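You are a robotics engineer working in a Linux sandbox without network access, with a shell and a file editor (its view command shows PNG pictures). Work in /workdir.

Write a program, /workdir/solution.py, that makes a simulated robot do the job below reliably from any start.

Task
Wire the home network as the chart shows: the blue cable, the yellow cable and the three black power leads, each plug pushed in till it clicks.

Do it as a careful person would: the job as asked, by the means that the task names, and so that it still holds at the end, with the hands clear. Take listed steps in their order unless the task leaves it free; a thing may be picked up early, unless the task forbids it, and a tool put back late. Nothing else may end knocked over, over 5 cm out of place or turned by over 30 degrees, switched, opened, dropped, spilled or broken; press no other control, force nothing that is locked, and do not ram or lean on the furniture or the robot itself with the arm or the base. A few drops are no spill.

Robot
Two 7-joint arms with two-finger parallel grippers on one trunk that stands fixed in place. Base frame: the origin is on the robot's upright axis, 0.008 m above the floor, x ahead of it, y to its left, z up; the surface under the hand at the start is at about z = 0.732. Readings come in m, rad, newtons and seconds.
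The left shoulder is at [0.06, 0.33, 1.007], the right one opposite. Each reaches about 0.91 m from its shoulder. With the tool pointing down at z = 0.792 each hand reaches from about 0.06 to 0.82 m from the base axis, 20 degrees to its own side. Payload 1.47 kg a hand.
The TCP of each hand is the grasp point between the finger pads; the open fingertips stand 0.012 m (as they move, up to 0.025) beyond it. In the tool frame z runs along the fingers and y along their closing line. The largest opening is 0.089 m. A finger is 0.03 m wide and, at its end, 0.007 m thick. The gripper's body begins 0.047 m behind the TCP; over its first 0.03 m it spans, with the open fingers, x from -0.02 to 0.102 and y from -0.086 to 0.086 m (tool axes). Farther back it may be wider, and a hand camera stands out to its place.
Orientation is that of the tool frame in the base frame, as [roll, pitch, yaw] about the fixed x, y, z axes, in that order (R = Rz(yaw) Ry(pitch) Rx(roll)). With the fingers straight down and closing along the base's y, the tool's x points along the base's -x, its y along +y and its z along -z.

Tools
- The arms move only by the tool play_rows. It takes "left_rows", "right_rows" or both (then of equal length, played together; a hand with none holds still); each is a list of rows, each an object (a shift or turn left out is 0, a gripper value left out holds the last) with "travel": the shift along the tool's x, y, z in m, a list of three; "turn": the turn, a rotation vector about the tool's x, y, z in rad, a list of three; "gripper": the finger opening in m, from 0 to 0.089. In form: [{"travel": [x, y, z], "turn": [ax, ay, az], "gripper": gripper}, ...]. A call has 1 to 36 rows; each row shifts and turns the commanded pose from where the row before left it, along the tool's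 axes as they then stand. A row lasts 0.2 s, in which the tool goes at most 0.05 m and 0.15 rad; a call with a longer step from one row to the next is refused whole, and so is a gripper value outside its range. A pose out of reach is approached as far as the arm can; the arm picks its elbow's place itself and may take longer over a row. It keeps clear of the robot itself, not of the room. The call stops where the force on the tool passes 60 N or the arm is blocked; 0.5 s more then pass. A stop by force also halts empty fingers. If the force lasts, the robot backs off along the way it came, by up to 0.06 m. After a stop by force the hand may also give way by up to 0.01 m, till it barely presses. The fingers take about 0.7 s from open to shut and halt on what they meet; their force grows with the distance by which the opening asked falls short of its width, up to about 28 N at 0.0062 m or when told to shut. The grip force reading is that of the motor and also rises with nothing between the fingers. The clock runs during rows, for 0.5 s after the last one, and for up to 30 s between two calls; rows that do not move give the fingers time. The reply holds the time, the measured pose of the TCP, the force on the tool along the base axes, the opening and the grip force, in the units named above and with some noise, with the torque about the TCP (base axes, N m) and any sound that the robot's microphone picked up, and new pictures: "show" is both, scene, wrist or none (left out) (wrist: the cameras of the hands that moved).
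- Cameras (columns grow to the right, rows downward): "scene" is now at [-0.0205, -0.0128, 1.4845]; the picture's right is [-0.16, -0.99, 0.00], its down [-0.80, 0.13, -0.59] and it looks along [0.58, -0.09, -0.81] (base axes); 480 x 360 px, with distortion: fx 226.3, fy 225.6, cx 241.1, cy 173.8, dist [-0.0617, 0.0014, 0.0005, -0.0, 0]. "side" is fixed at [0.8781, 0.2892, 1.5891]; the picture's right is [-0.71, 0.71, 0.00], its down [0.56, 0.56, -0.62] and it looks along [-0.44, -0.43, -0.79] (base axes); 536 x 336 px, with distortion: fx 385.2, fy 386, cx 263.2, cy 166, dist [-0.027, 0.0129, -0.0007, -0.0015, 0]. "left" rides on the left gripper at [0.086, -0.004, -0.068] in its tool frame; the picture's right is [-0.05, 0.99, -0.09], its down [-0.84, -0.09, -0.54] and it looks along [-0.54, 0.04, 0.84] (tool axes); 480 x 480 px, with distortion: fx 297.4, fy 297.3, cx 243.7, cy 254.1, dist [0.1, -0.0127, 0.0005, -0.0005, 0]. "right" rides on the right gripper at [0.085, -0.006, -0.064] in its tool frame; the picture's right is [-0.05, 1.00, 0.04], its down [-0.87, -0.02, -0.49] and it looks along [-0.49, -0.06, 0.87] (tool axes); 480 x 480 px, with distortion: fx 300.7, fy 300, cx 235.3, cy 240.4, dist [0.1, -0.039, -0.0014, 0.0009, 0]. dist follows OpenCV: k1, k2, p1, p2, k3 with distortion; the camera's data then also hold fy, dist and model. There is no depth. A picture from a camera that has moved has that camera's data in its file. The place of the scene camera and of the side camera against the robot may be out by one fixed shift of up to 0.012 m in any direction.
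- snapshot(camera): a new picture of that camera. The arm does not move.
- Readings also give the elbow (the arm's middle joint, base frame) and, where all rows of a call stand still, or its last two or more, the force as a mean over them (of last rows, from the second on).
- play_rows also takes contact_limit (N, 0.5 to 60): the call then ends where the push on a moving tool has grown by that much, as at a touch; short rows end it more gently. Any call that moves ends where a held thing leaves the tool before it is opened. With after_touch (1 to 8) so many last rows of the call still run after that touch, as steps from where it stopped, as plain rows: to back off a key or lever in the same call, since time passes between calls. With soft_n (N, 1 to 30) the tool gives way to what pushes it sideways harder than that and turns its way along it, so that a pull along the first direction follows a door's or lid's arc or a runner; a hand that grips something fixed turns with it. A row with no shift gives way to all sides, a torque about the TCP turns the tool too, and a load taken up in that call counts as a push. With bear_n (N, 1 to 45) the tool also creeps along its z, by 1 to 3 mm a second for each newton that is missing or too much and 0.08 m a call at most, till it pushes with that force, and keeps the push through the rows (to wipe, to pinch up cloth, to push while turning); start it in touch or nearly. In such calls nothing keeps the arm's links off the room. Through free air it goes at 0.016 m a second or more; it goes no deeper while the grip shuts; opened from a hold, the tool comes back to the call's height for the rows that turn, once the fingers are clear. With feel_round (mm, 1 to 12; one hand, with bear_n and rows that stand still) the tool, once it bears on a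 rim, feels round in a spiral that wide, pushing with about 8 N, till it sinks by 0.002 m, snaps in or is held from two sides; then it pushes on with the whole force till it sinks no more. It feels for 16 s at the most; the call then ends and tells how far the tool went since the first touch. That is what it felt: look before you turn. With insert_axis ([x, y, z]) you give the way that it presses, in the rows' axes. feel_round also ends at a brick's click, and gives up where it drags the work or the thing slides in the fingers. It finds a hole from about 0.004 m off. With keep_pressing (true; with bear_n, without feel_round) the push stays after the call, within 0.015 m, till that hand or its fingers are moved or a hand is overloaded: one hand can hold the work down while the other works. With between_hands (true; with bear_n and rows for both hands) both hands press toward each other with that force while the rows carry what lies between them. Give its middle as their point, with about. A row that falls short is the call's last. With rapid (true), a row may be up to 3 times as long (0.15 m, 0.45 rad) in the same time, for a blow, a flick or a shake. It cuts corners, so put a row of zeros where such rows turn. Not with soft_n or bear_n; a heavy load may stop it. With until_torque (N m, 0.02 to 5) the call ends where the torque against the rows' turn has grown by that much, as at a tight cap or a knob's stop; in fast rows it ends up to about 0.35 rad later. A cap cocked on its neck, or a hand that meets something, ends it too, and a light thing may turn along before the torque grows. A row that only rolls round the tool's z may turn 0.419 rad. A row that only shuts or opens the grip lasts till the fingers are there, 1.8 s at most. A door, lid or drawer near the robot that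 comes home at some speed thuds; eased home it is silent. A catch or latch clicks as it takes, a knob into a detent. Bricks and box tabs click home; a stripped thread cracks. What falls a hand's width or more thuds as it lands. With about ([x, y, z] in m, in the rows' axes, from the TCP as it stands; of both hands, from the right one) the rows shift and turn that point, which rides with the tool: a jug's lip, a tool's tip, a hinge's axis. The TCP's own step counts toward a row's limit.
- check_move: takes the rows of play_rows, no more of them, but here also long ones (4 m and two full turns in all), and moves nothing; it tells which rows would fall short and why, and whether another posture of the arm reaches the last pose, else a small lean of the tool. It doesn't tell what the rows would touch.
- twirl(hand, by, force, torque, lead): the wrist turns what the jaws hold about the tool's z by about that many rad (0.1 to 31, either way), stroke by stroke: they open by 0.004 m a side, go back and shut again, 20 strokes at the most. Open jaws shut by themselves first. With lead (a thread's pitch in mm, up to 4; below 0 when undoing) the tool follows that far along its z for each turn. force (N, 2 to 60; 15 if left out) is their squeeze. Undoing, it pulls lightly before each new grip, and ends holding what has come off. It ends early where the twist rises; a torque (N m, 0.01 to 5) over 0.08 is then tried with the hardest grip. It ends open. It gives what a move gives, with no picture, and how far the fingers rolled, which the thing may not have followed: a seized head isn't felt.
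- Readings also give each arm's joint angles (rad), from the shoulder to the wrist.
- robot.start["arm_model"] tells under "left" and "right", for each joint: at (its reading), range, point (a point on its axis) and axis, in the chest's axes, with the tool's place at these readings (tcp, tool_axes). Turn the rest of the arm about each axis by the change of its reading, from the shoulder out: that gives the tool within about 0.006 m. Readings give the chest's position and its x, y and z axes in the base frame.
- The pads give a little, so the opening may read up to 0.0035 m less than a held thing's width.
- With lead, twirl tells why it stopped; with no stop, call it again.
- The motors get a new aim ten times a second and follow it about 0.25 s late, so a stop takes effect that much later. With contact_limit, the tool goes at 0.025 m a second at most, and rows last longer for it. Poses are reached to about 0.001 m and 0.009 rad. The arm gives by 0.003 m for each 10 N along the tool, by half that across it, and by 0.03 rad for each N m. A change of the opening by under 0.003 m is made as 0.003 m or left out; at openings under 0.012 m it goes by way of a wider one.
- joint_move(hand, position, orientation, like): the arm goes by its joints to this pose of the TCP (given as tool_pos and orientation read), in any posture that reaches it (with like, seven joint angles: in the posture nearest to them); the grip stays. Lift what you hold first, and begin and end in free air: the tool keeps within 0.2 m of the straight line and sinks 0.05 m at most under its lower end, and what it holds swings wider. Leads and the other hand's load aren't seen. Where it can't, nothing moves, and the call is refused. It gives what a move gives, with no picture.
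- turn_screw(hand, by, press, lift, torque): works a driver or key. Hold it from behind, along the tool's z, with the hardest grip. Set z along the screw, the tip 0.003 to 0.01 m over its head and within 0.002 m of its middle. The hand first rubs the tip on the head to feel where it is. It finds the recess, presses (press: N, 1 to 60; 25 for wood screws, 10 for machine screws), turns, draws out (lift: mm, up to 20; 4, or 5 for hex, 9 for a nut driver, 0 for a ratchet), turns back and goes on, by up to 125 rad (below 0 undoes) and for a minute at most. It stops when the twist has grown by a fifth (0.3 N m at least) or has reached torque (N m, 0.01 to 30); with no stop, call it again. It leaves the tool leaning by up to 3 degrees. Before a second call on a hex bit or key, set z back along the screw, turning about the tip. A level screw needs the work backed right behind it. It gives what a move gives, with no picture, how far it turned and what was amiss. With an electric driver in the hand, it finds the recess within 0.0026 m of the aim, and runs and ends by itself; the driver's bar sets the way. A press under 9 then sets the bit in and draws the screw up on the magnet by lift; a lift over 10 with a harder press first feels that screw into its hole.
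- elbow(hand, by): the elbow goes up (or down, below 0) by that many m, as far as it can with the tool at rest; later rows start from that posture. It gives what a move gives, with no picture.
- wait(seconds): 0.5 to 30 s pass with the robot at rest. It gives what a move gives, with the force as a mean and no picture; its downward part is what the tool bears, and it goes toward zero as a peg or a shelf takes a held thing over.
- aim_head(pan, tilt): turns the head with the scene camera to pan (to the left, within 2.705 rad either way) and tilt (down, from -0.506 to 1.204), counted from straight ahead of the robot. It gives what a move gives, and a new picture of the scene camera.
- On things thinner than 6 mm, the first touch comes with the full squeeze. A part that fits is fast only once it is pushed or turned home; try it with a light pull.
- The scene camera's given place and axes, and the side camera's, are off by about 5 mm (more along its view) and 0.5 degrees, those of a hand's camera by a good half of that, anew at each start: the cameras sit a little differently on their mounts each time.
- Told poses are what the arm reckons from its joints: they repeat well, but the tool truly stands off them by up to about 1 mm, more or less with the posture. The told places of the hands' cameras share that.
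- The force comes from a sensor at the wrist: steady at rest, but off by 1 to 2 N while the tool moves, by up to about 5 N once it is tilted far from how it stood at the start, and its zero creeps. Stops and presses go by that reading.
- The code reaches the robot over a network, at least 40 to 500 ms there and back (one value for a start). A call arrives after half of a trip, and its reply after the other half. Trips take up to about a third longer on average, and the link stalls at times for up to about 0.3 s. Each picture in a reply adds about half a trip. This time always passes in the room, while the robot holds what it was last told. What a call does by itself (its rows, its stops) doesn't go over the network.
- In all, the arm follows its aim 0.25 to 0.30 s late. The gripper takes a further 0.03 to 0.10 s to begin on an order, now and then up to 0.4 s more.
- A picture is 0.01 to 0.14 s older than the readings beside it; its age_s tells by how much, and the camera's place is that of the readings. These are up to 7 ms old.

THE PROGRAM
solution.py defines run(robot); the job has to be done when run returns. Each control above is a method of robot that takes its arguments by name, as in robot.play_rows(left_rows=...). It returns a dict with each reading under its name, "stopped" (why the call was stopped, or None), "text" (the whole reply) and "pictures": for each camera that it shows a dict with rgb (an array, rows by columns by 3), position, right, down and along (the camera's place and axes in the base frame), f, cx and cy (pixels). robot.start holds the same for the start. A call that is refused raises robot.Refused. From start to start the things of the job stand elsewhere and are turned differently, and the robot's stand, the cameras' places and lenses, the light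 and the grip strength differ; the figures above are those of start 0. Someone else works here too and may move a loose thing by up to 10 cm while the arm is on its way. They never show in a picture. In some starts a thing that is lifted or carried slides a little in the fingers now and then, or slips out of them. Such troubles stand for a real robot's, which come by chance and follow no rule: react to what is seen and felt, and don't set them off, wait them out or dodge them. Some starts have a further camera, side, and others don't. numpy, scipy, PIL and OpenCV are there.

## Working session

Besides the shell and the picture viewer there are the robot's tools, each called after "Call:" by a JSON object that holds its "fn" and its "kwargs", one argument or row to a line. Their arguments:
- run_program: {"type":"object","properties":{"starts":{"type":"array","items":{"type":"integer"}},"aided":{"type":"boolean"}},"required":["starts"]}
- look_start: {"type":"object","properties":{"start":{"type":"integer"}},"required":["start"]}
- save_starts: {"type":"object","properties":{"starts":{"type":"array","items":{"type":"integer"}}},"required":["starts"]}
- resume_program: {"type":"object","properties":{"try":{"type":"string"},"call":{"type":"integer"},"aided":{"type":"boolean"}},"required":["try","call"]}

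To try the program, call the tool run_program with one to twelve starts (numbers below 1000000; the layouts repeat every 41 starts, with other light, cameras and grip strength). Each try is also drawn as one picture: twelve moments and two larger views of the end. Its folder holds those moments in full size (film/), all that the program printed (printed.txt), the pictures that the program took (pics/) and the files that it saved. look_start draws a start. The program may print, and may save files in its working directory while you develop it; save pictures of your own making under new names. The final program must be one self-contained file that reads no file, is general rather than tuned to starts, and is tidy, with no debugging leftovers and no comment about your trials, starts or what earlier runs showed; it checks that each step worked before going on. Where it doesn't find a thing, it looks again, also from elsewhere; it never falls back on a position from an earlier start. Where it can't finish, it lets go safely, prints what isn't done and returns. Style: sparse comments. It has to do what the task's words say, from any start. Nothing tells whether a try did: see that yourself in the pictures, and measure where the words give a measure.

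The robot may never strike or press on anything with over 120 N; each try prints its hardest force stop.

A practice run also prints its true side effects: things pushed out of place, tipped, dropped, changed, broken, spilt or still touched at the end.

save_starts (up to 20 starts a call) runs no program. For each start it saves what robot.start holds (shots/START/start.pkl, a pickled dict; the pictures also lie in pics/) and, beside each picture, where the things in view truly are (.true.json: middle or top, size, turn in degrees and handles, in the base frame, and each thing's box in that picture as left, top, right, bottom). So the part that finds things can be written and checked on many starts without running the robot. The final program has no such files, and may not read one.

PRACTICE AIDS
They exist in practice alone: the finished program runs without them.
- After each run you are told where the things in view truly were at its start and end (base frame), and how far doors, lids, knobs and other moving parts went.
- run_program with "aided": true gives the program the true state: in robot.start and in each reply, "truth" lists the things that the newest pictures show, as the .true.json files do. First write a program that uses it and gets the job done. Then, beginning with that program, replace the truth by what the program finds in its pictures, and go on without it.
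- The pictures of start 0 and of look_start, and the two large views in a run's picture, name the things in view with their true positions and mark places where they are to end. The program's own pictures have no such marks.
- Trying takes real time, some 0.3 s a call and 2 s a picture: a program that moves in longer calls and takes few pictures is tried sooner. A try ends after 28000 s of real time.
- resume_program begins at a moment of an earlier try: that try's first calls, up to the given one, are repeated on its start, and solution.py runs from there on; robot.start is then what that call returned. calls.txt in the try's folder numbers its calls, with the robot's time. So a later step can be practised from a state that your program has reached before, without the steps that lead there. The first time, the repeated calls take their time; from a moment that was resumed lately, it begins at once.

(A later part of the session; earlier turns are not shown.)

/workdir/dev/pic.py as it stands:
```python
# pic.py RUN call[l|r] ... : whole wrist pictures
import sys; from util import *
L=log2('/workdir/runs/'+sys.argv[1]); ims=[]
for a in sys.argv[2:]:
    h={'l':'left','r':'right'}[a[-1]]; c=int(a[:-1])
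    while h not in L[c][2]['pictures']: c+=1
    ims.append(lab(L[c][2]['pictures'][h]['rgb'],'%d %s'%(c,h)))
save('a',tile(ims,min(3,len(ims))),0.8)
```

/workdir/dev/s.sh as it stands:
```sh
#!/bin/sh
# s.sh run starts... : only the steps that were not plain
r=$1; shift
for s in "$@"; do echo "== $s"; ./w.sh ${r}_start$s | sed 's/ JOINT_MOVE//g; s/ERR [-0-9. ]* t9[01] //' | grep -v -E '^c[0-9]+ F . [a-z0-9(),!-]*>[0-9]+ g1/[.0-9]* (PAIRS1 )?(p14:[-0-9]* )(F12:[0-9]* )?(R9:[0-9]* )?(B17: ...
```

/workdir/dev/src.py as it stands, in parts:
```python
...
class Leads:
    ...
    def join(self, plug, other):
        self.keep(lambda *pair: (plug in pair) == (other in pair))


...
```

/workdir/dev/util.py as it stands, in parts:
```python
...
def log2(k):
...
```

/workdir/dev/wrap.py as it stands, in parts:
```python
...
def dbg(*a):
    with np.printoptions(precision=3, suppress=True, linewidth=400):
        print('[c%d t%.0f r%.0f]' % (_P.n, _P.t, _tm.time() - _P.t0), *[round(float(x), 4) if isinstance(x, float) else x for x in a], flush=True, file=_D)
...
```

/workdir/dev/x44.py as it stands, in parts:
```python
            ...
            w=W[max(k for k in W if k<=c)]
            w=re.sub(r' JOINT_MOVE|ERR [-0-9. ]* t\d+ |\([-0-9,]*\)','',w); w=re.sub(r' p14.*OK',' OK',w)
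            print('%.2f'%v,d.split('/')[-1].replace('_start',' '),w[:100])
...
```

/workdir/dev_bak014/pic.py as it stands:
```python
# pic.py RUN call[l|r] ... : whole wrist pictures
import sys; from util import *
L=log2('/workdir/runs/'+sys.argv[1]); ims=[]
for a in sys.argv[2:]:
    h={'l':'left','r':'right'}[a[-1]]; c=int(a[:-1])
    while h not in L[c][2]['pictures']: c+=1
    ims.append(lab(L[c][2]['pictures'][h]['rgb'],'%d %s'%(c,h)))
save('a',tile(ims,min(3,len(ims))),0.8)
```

Call:
{"fn": "run_program", "kwargs": {
  "starts": [85,2012,1434,2008,117,723,2025,2016,2040,2007,2019,2029],
  "aided": true
}}

```text
start 85: the program ran to its end; ended at 1119 s after 428 calls; force stops 0; side effects: none; picture: runs/040_start85/film.png
truly, at the start (base frame, m): blue network cable middle [0.311, -0.013, 0.754]; blue network plug middle [0.317, 0.287, 0.756], turned 3.0 degrees; blue network plug middle [0.263, -0.308, 0.756], turned 166.0 degrees; yellow network cable middle [0.3, -0.103, 0.755]; yellow network plug middle [0.252, 0.111, 0.756], turned 22.0 degrees; yellow network plug middle [0.329, -0.32, 0.756], turned -170.0 degrees; black power lead middle [0.386, -0.227, 0.752]; black power plug middle [0.374, 0.039, 0.755], turned -3.0 degrees; black power plug middle [0.428, -0.452, 0.755], turned -108.0 degrees; black power lead middle [0.462, -0.187, 0.752]; black power plug middle [0.399, 0.074, 0.755], turned 39.0 degrees; black power plug middle [0.49, -0.451, 0.755], turned -134.0 degrees; black power lead middle [0.491, -0.042, 0.752]; black power plug middle [0.519, 0.232, 0.755], turned 5.0 degrees; black power plug middle [0.524, -0.316, 0.755], turned -175.0 degrees
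truly, at the end (base frame, m): blue network cable middle [0.402, -0.202, 0.77]; blue network plug middle [0.527, -0.01, 0.793], turned -90.0 degrees; blue network plug middle [0.529, -0.387, 0.793], turned -90.0 degrees; yellow network cable middle [0.411, 0.115, 0.772]; yellow network plug middle [0.526, 0.169, 0.793], turned -90.0 degrees; yellow network plug middle [0.526, 0.078, 0.793], turned -90.0 degrees; black power lead middle [0.406, -0.174, 0.768]; black power plug middle [0.525, -0.056, 0.793], turned -90.0 degrees; black power plug middle [0.526, -0.198, 0.793], turned -89.0 degrees; black power lead middle [0.389, -0.272, 0.765]; black power plug middle [0.525, -0.246, 0.793], turned -91.0 degrees; black power plug middle [0.527, -0.341, 0.793], turned -89.0 degrees; black power lead middle [0.418, 0.037, 0.765]; black power plug middle [0.523, 0.229, 0.793], turned -90.0 degrees; black power plug middle [0.526, -0.15, 0.793], turned -90.0 degrees
real time 1555

start 2012: the program ran to its end; ended at 1131 s after 458 calls; force stops 0; side effects: none; picture: runs/040_start2012/film.png
truly, at the start (base frame, m): blue network cable middle [0.311, -0.013, 0.754]; blue network plug middle [0.317, 0.287, 0.756], turned 3.0 degrees; blue network plug middle [0.265, -0.308, 0.756], turned 168.0 degrees; yellow network cable middle [0.301, -0.103, 0.754]; yellow network plug middle [0.251, 0.11, 0.756], turned 23.0 degrees; yellow network plug middle [0.329, -0.321, 0.756], turned -170.0 degrees; black power lead middle [0.386, -0.227, 0.752]; black power plug middle [0.374, 0.038, 0.755], turned -4.0 degrees; black power plug middle [0.428, -0.45, 0.755], turned -106.0 degrees; black power lead middle [0.462, -0.19, 0.752]; black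 power plug middle [0.4, 0.069, 0.755], turned 41.0 degrees; black power plug middle [0.49, -0.455, 0.755], turned -138.0 degrees; black power lead middle [0.492, -0.042, 0.752]; black power plug middle [0.519, 0.231, 0.755], turned 8.0 degrees; black power plug middle [0.524, -0.316, 0.755], turned -175.0 degrees
truly, at the end (base frame, m): blue network cable middle [0.402, -0.201, 0.768]; blue network plug middle [0.526, -0.01, 0.793], turned -89.0 degrees; blue network plug middle [0.528, -0.387, 0.793], turned -90.0 degrees; yellow network cable middle [0.41, 0.113, 0.771]; yellow network plug middle [0.526, 0.169, 0.793], turned -90.0 degrees; yellow network plug middle [0.525, 0.078, 0.794], turned -89.0 degrees; black power lead middle [0.39, -0.132, 0.763]; black power plug middle [0.525, -0.056, 0.793], turned -90.0 degrees; black power plug middle [0.526, -0.198, 0.793], turned -90.0 degrees; black power lead middle [0.47, -0.248, 0.764]; black power plug middle [0.526, -0.246, 0.794], turned -90.0 degrees; black power plug middle [0.527, -0.341, 0.794], turned 90.0 degrees; black power lead middle [0.434, 0.015, 0.764]; black power plug middle [0.524, 0.229, 0.793], turned -90.0 degrees; black power plug middle [0.526, -0.15, 0.793], turned -90.0 degrees
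real time 1588

start 1434: the program ran to its end; ended at 1885 s after 777 calls; force stops 2, the hardest at 84 N; side effects: none; picture: runs/040_start1434/film.png
truly, at the start (base frame, m): blue network cable middle [0.33, -0.107, 0.753]; blue network plug middle [0.273, 0.189, 0.755], turned 18.0 degrees; blue network plug middle [0.323, -0.406, 0.755], turned 167.0 degrees; yellow network cable middle [0.303, 0.093, 0.755]; yellow network plug middle [0.309, 0.279, 0.76], turned 38.0 degrees; yellow network plug middle [0.257, -0.121, 0.755], turned 171.0 degrees; black power lead middle [0.333, 0.017, 0.752]; black power plug middle [0.402, 0.29, 0.754], turned -12.0 degrees; black power plug middle [0.259, -0.251, 0.754], turned 153.0 degrees; black power lead middle [0.352, 0.096, 0.751]; black power plug middle [0.375, 0.373, 0.754], turned 2.0 degrees; black power plug middle [0.402, -0.173, 0.754], turned -156.0 degrees; black power lead middle [0.48, -0.027, 0.751]; black power plug middle [0.52, 0.242, 0.754], turned -12.0 degrees; black power plug middle [0.49, -0.267, 0.754], turned -131.0 degrees; wiring chart middle [0.798, -0.115, 0.89], turned -92.0 degrees
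truly, at the end (base frame, m): blue network cable middle [0.423, -0.094, 0.77]; blue network plug middle [0.545, 0.046, 0.792], turned -97.0 degrees; blue network plug middle [0.511, -0.33, 0.792], turned -98.0 degrees; yellow network cable middle [0.425, 0.216, 0.764]; yellow network plug middle [0.562, 0.224, 0.792], turned -96.0 degrees; yellow network plug middle [0.448, 0.077, 0.759], turned -140.0 degrees; black power lead middle [0.417, -0.169, 0.768]; black power plug middle [0.523, -0.189, 0.792], turned -96.0 degrees; black power plug middle [0.514, -0.284, 0.792], turned -95.0 degrees; black power lead middle [0.442, 0.109, 0.766]; black power plug middle [0.566, 0.283, 0.792], turned -95.0 degrees; black power plug middle [0.531, -0.094, 0.792], turned -95.0 degrees; black power lead middle [0.44, -0.023, 0.771]; black power plug middle [0.54, -0.001, 0.792], turned 85.0 degrees; black power plug middle [0.525, -0.143, 0.792], turned -93.0 degrees
Stopped: Stuck('dev time limit')
Not done: a yellow plug is not plugged in
real time 3300

start 2008: the program ran to its end; ended at 948 s after 398 calls; force stops 0; side effects: none; picture: runs/040_start2008/film.png
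truly, at the start (base frame, m): blue network cable middle [0.33, -0.11, 0.753]; blue network plug middle [0.272, 0.186, 0.755], turned 18.0 degrees; blue network plug middle [0.322, -0.408, 0.755], turned 166.0 degrees; yellow network cable middle [0.303, 0.093, 0.755]; yellow network plug middle [0.308, 0.28, 0.76], turned 38.0 degrees; yellow network plug middle [0.257, -0.121, 0.755], turned 171.0 degrees; black power lead middle [0.332, 0.018, 0.752]; black power plug middle [0.402, 0.29, 0.754], turned -13.0 degrees; black power plug middle [0.259, -0.251, 0.754], turned 154.0 degrees; black power lead middle [0.352, 0.095, 0.751]; black power plug middle [0.376, 0.372, 0.754], turned 0.0 degrees; black power plug middle [0.402, -0.174, 0.754], turned -154.0 degrees; black power lead middle [0.48, -0.028, 0.751]; black power plug middle [0.52, 0.241, 0.754], turned -13.0 degrees; black power plug middle [0.489, -0.273, 0.754], turned -135.0 degrees
truly, at the end (base frame, m): blue network cable middle [0.403, -0.131, 0.766]; blue network plug middle [0.546, 0.045, 0.792], turned -95.0 degrees; blue network plug middle [0.511, -0.33, 0.792], turned -96.0 degrees; yellow network cable middle [0.454, 0.197, 0.771]; yellow network plug middle [0.562, 0.223, 0.792], turned -95.0 degrees; yellow network plug middle [0.554, 0.133, 0.792], turned -95.0 degrees; black power lead middle [0.402, -0.046, 0.766]; black power plug middle [0.54, -0.001, 0.792], turned -95.0 degrees; black power plug middle [0.527, -0.142, 0.792], turned -95.0 degrees; black power lead middle [0.444, 0.106, 0.762]; black power plug middle [0.566, 0.283, 0.792], turned -95.0 degrees; black power plug middle [0.531, -0.094, 0.792], turned -95.0 degrees; black power lead middle [0.451, -0.143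, 0.771]; black power plug middle [0.523, -0.19, 0.792], turned -95.0 degrees; black power plug middle [0.513, -0.284, 0.792], turned 85.0 degrees
real time 1383

start 117: the program ran to its end; ended at 885 s after 367 calls; force stops 0; side effects: none; picture: runs/040_start117/film.png
truly, at the start (base frame, m): blue network cable middle [0.342, 0.031, 0.738]; blue network plug middle [0.278, 0.326, 0.741], turned 10.0 degrees; blue network plug middle [0.365, -0.268, 0.741], turned 178.0 degrees; yellow network cable middle [0.442, 0.252, 0.739]; yellow network plug middle [0.468, 0.472, 0.741], turned -16.0 degrees; yellow network plug middle [0.425, 0.029, 0.742], turned 173.0 degrees; black power lead middle [0.547, -0.059, 0.737]; black power plug middle [0.517, 0.199, 0.741], turned -11.0 degrees; black power plug middle [0.453, -0.29, 0.741], turned 143.0 degrees; black power lead middle [0.391, 0.135, 0.737]; black power plug middle [0.361, 0.379, 0.741], turned -60.0 degrees; black power plug middle [0.411, -0.12, 0.741], turned 154.0 degrees; black power lead middle [0.508, 0.089, 0.737]; black power plug middle [0.501, 0.34, 0.741], turned 10.0 degrees; black power plug middle [0.482, -0.174, 0.741], turned 164.0 degrees
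truly, at the end (base frame, m): blue network cable middle [0.459, -0.006, 0.753]; blue network plug middle [0.568, 0.192, 0.779], turned -85.0 degrees; blue network plug middle [0.6, -0.184, 0.779], turned -86.0 degrees; yellow network cable middle [0.444, 0.301, 0.758]; yellow network plug middle [0.553, 0.37, 0.779], turned -86.0 degrees; yellow network plug middle [0.561, 0.279, 0.779], turned -85.0 degrees; black power lead middle [0.547, -0.04, 0.756]; black power plug middle [0.587, -0.044, 0.779], turned -85.0 degrees; black power plug middle [0.595, -0.138, 0.779], turned -85.0 degrees; black power lead middle [0.463, 0.233, 0.751]; black power plug middle [0.547, 0.43, 0.779], turned -85.0 degrees; black power plug middle [0.579, 0.052, 0.779], turned -85.0 degrees; black power lead middle [0.51, 0.095, 0.753]; black power plug middle [0.571, 0.146, 0.779], turned -86.0 degrees
real time 1289

start 723: the program ran to its end; ended at 864 s after 364 calls; force stops 0; side effects: none; picture: runs/040_start723/film.png
truly, at the start (base frame, m): blue network cable middle [0.429, -0.125, 0.734]; blue network plug middle [0.38, 0.169, 0.737], turned 8.0 degrees; blue network plug middle [0.48, -0.412, 0.737], turned -150.0 degrees; yellow network cable middle [0.431, 0.075, 0.733]; yellow network plug middle [0.454, 0.296, 0.737], turned -17.0 degrees; yellow network plug middle [0.41, -0.148, 0.737], turned 173.0 degrees; black power lead middle [0.474, 0.067, 0.735]; black power plug middle [0.499, 0.333, 0.736], turned 18.0 degrees; black power plug middle [0.485, -0.173, 0.737], turned 153.0 degrees; black power lead middle [0.541, -0.035, 0.733]; black power plug middle [0.562, 0.232, 0.736], turned -37.0 degrees; black power plug middle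 [0.463, -0.293, 0.736], turned 152.0 degrees; black power lead middle [0.642, -0.14, 0.733]; black power plug middle [0.677, 0.139, 0.736], turned -5.0 degrees; black power plug middle [0.63, -0.421, 0.736], turned 175.0 degrees
truly, at the end (base frame, m): blue network cable middle [0.532, -0.107, 0.749]; blue network plug middle [0.667, 0.054, 0.774], turned -94.0 degrees; blue network plug middle [0.639, -0.321, 0.774], turned -95.0 degrees; yellow network cable middle [0.563, 0.179, 0.753]; yellow network plug middle [0.681, 0.233, 0.774], turned -95.0 degrees; yellow network plug middle [0.674, 0.142, 0.774], turned -94.0 degrees; black power lead middle [0.577, 0.086, 0.743]; black power plug middle [0.682, 0.292, 0.774], turned -93.0 degrees; black power plug middle [0.655, -0.085, 0.774], turned -94.0 degrees; black power lead middle [0.569, -0.06, 0.749]; black power plug middle [0.661, 0.009, 0.774], turned -95.0 degrees; black power plug middle [0.651, -0.133, 0.774], turned -95.0 degrees; black power lead middle [0.604, -0.171, 0.75]; black power plug middle [0.648, -0.181, 0.774], turned -94.0 degrees; black power plug middle [0.641, -0.276, 0.774], turned 86.0 degrees
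real time 1286

start 2025: the program ran to its end; ended at 1341 s after 600 calls; force stops 0; side effects: none; picture: runs/040_start2025/film.png
truly, at the start (base frame, m): blue network cable middle [0.317, 0.104, 0.746]; blue network plug middle [0.337, 0.397, 0.747], turned -19.0 degrees; blue network plug middle [0.358, -0.185, 0.747], turned 155.0 degrees; yellow network cable middle [0.341, 0.115, 0.744]; yellow network plug middle [0.403, 0.324, 0.747], turned -32.0 degrees; yellow network plug middle [0.346, -0.104, 0.747], turned -175.0 degrees; black power lead middle [0.337, 0.038, 0.743]; black power plug middle [0.281, 0.314, 0.746], turned 9.0 degrees; black power plug middle [0.394, -0.237, 0.746], turned -168.0 degrees; black power lead middle [0.491, 0.018, 0.743]; black power plug middle [0.405, 0.281, 0.746], turned 25.0 degrees; black power plug middle [0.541, -0.253, 0.746], turned 177.0 degrees; black power lead middle [0.488, 0.062, 0.743]; black power plug middle [0.469, 0.299, 0.746], turned 46.0 degrees; black power plug middle [0.466, -0.189, 0.746], turned -165.0 degrees
truly, at the end (base frame, m): blue network cable middle [0.42, -0.055, 0.762]; blue network plug middle [0.542, 0.118, 0.784], turned 91.0 degrees; blue network plug middle [0.547, -0.259, 0.784], turned 91.0 degrees; yellow network cable middle [0.455, 0.189, 0.777]; yellow network plug middle [0.54, 0.296, 0.784], turned -87.0 degrees; yellow network plug middle [0.54, 0.205, 0.785], turned -87.0 degrees; black power lead middle [0.437, 0.034, 0.763]; black power plug middle [0.541, 0.073, 0.784], turned -91.0 degrees; black power plug middle [0.543, -0.07, 0.784], turned -136.0 degrees; black power lead middle [0.473, -0.075, 0.764]; black power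 plug middle [0.543, -0.118, 0.784], turned -90.0 degrees; black power plug middle [0.544, -0.213, 0.784], turned 174.0 degrees; black power lead middle [0.465, 0.133, 0.758]; black power plug middle [0.538, 0.357, 0.784], turned -89.0 degrees; black power plug middle [0.542, -0.022, 0.784], turned -89.0 degrees
real time 2198

start 2016: the program ran to its end; ended at 1180 s after 510 calls; force stops 0; side effects: none; picture: runs/040_start2016/film.png
truly, at the start (base frame, m): blue network cable middle [0.32, -0.029, 0.749]; blue network plug middle [0.291, 0.273, 0.753], turned 8.0 degrees; blue network plug middle [0.347, -0.33, 0.752], turned -175.0 degrees; yellow network cable middle [0.379, 0.144, 0.749]; yellow network plug middle [0.334, 0.358, 0.752], turned -9.0 degrees; yellow network plug middle [0.416, -0.075, 0.752], turned -171.0 degrees; black power lead middle [0.323, 0.076, 0.748]; black power plug middle [0.268, 0.352, 0.752], turned 11.0 degrees; black power plug middle [0.379, -0.199, 0.752], turned -169.0 degrees; black power lead middle [0.487, 0.014, 0.748]; black power plug middle [0.504, 0.295, 0.752], turned -4.0 degrees; black power plug middle [0.468, -0.267, 0.752], turned 176.0 degrees; black power lead middle [0.496, -0.053, 0.749]; black power plug middle [0.537, 0.163, 0.752], turned -60.0 degrees; black power plug middle [0.535, -0.303, 0.752], turned -148.0 degrees
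truly, at the end (base frame, m): blue network cable middle [0.454, -0.089, 0.764]; blue network plug middle [0.558, 0.114, 0.79], turned -83.0 degrees; blue network plug middle [0.601, -0.26, 0.79], turned -84.0 degrees; yellow network cable middle [0.444, 0.196, 0.77]; yellow network plug middle [0.537, 0.293, 0.79], turned -85.0 degrees; yellow network plug middle [0.547, 0.201, 0.79], turned -81.0 degrees; black power lead middle [0.443, 0.156, 0.768]; black power plug middle [0.528, 0.351, 0.79], turned -81.0 degrees; black power plug middle [0.572, -0.025, 0.789], turned -84.0 degrees; black power lead middle [0.489, 0.025, 0.762]; black power plug middle [0.561, 0.068, 0.791], turned -83.0 degrees; black power plug middle [0.576, -0.073, 0.79], turned 109.0 degrees; black power lead middle [0.495, -0.104, 0.768]; black power plug middle [0.582, -0.12, 0.79], turned -85.0 degrees; black power plug middle [0.594, -0.215, 0.789], turned -36.0 degrees
real time 1857

start 2040: the program ran to its end; ended at 931 s after 377 calls; force stops 0; side effects: none; picture: runs/040_start2040/film.png
truly, at the start (base frame, m): blue network cable middle [0.329, -0.018, 0.742]; blue network plug middle [0.285, 0.276, 0.745], turned 25.0 degrees; blue network plug middle [0.352, -0.312, 0.745], turned -159.0 degrees; yellow network cable middle [0.364, 0.095, 0.742]; yellow network plug middle [0.313, 0.309, 0.745], turned 22.0 degrees; yellow network plug middle [0.351, -0.124, 0.745], turned 165.0 degrees; black power lead middle [0.401, 0.046, 0.741]; black power plug middle [0.354, 0.298, 0.745], turned 50.0 degrees; black power plug middle [0.422, -0.216, 0.745], turned -147.0 degrees; black power lead middle [0.481, 0.141, 0.742]; black power plug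 middle [0.402, 0.386, 0.745], turned -29.0 degrees; black power plug middle [0.553, -0.121, 0.745], turned -166.0 degrees; black power lead middle [0.469, 0.127, 0.741]; black power plug middle [0.523, 0.382, 0.745], turned 35.0 degrees; black power plug middle [0.475, -0.109, 0.745], turned -127.0 degrees; wiring chart middle [0.829, 0.051, 0.873], turned -91.0 degrees
truly, at the end (base frame, m): blue network cable middle [0.428, -0.034, 0.757]; blue network plug middle [0.547, 0.159, 0.783], turned -88.0 degrees; blue network plug middle [0.561, -0.218, 0.782], turned -89.0 degrees; yellow network cable middle [0.426, 0.283, 0.761]; yellow network plug middle [0.541, 0.338, 0.782], turned -89.0 degrees; yellow network plug middle [0.544, 0.247, 0.782], turned -88.0 degrees; black power lead middle [0.471, -0.103, 0.758]; black power plug middle [0.554, -0.077, 0.783], turned -88.0 degrees; black power plug middle [0.558, -0.172, 0.782], turned -88.0 degrees; black power lead middle [0.499, 0.068, 0.755]; black power plug middle [0.547, 0.113, 0.783], turned -88.0 degrees; black power plug middle [0.552, -0.029, 0.783], turned -160.0 degrees; black power lead middle [0.441, 0.211, 0.756]; black power plug middle [0.537, 0.398, 0.782], turned -88.0 degrees; black power plug middle [0.551, 0.019, 0.783], turned -88.0 degrees
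real time 1246

start 2007: the program ran to its end; ended at 893 s after 356 calls; force stops 0; side effects: none; picture: runs/040_start2007/film.png
truly, at the start (base frame, m): blue network cable middle [0.442, 0.005, 0.744]; blue network plug middle [0.386, 0.296, 0.748], turned 31.0 degrees; blue network plug middle [0.456, -0.296, 0.748], turned -173.0 degrees; yellow network cable middle [0.484, -0.004, 0.744]; yellow network plug middle [0.443, 0.213, 0.748], turned 21.0 degrees; yellow network plug middle [0.514, -0.223, 0.748], turned -166.0 degrees; black power lead middle [0.534, -0.121, 0.743]; black power plug middle [0.496, 0.158, 0.747], turned 8.0 degrees; black power plug middle [0.573, -0.399, 0.747], turned -172.0 degrees; black power lead middle [0.639, -0.043, 0.743]; black power plug middle [0.638, 0.22, 0.747], turned 11.0 degrees; black power plug middle [0.687, -0.303, 0.747], turned -169.0 degrees; black power lead middle [0.569, -0.032, 0.743]; black power plug middle [0.558, 0.227, 0.747], turned -48.0 degrees; black power plug middle [0.59, -0.29, 0.747], turned 131.0 degrees
truly, at the end (base frame, m): blue network cable middle [0.551, -0.154, 0.76]; blue network plug middle [0.683, -0.34, 0.785], turned -89.0 degrees; yellow network cable middle [0.587, 0.107, 0.767]; yellow network plug middle [0.665, 0.215, 0.785], turned -87.0 degrees; yellow network plug middle [0.668, 0.124, 0.785], turned -87.0 degrees; black power lead middle [0.586, -0.239, 0.76]; black power plug middle [0.677, -0.198, 0.785], turned -91.0 degrees; black power plug middle [0.68, -0.294, 0.785], turned -145.0 degrees; black power lead middle [0.619, -0.064, 0.775]; black power plug middle [0.671, -0.01, 0.785], turned -85.0 degrees; black power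 plug middle [0.675, -0.151, 0.785], turned -89.0 degrees; black power lead middle [0.578, 0.06, 0.755]; black power plug middle [0.661, 0.276, 0.785], turned -88.0 degrees; black power plug middle [0.674, -0.103, 0.785], turned -88.0 degrees
real time 1406

start 2019: the program ran to its end; ended at 1142 s after 393 calls; force stops 0; side effects: none; picture: runs/040_start2019/film.png
truly, at the start (base frame, m): blue network cable middle [0.399, -0.131, 0.735]; blue network plug middle [0.422, 0.168, 0.738], turned 0.0 degrees; blue network plug middle [0.42, -0.418, 0.738], turned -151.0 degrees; yellow network cable middle [0.48, 0.044, 0.736]; yellow network plug middle [0.448, 0.264, 0.738], turned 0.0 degrees; yellow network plug middle [0.535, -0.171, 0.739], turned -169.0 degrees; black power lead middle [0.506, -0.021, 0.734]; black power plug middle [0.587, 0.238, 0.738], turned 13.0 degrees; black power plug middle [0.417, -0.269, 0.738], turned -159.0 degrees; black power lead middle [0.666, -0.136, 0.735]; black power plug middle [0.647, 0.128, 0.738], turned 24.0 degrees; black power plug middle [0.609, -0.394, 0.738], turned 144.0 degrees; black power lead middle [0.618, -0.127, 0.734]; black power plug middle [0.689, 0.145, 0.738], turned -11.0 degrees; black power plug middle [0.532, -0.394, 0.738], turned 158.0 degrees
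truly, at the end (base frame, m): blue network cable middle [0.558, -0.147, 0.751]; blue network plug middle [0.684, 0.042, 0.776], turned -90.0 degrees; blue network plug middle [0.683, -0.334, 0.776], turned -91.0 degrees; yellow network cable middle [0.568, 0.167, 0.755]; yellow network plug middle [0.684, 0.221, 0.776], turned -90.0 degrees; yellow network plug middle [0.684, 0.13, 0.776], turned -90.0 degrees; black power lead middle [0.576, 0.082, 0.754]; black power plug middle [0.682, 0.281, 0.776], turned -90.0 degrees; black power plug middle [0.681, -0.098, 0.775], turned -90.0 degrees; black power lead middle [0.612, -0.168, 0.755]; black power plug middle [0.682, -0.194, 0.776], turned -90.0 degrees; black power plug middle [0.683, -0.289, 0.776], turned 90.0 degrees; black power lead middle [0.565, -0.07, 0.747]; black power plug middle [0.682, -0.004, 0.776], turned -90.0 degrees; black power plug middle [0.682, -0.146, 0.776], turned -89.0 degrees
real time 1480

start 2029: the program ran to its end; ended at 1037 s after 462 calls; force stops 0; side effects: none; picture: runs/040_start2029/film.png
truly, at the start (base frame, m): blue network cable middle [0.357, 0.069, 0.742]; blue network plug middle [0.373, 0.369, 0.746], turned 4.0 degrees; blue network plug middle [0.271, -0.216, 0.746], turned 150.0 degrees; yellow network cable middle [0.492, 0.153, 0.742]; yellow network plug middle [0.52, 0.371, 0.746], turned -3.0 degrees; yellow network plug middle [0.427, -0.057, 0.746], turned 153.0 degrees; black power lead middle [0.38, -0.063, 0.741]; black power plug middle [0.422, 0.206, 0.745], turned 11.0 degrees; black power plug middle [0.372, -0.324, 0.745], turned -158.0 degrees; black power lead middle [0.509, -0.023, 0.741]; black power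 plug middle [0.593, 0.219, 0.745], turned -43.0 degrees; black power plug middle [0.459, -0.275, 0.745], turned 161.0 degrees; black power lead middle [0.536, -0.15, 0.741]; black power plug middle [0.586, 0.109, 0.745], turned -41.0 degrees; black power plug middle [0.522, -0.426, 0.745], turned 159.0 degrees
truly, at the end (base frame, m): blue network cable middle [0.454, -0.092, 0.756]; blue network plug middle [0.594, 0.084, 0.783], turned -95.0 degrees; blue network plug middle [0.561, -0.291, 0.783], turned -96.0 degrees; yellow network cable middle [0.515, 0.191, 0.765]; yellow network plug middle [0.61, 0.262, 0.783], turned 85.0 degrees; yellow network plug middle [0.602, 0.172, 0.784], turned 85.0 degrees; black power lead middle [0.466, 0.003, 0.755]; black power plug middle [0.588, 0.039, 0.783], turned -96.0 degrees; black power plug middle [0.575, -0.103, 0.783], turned -95.0 degrees; black power lead middle [0.504, 0.142, 0.758]; black power plug middle [0.613, 0.322, 0.783], turned 12.0 degrees; black power plug middle [0.58, -0.056, 0.783], turned -93.0 degrees; black power lead middle [0.475, -0.135, 0.761]; black power plug middle [0.572, -0.151, 0.783], turned -96.0 degrees; black power plug middle [0.563, -0.246, 0.784], turned -162.0 degrees
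real time 1544
```

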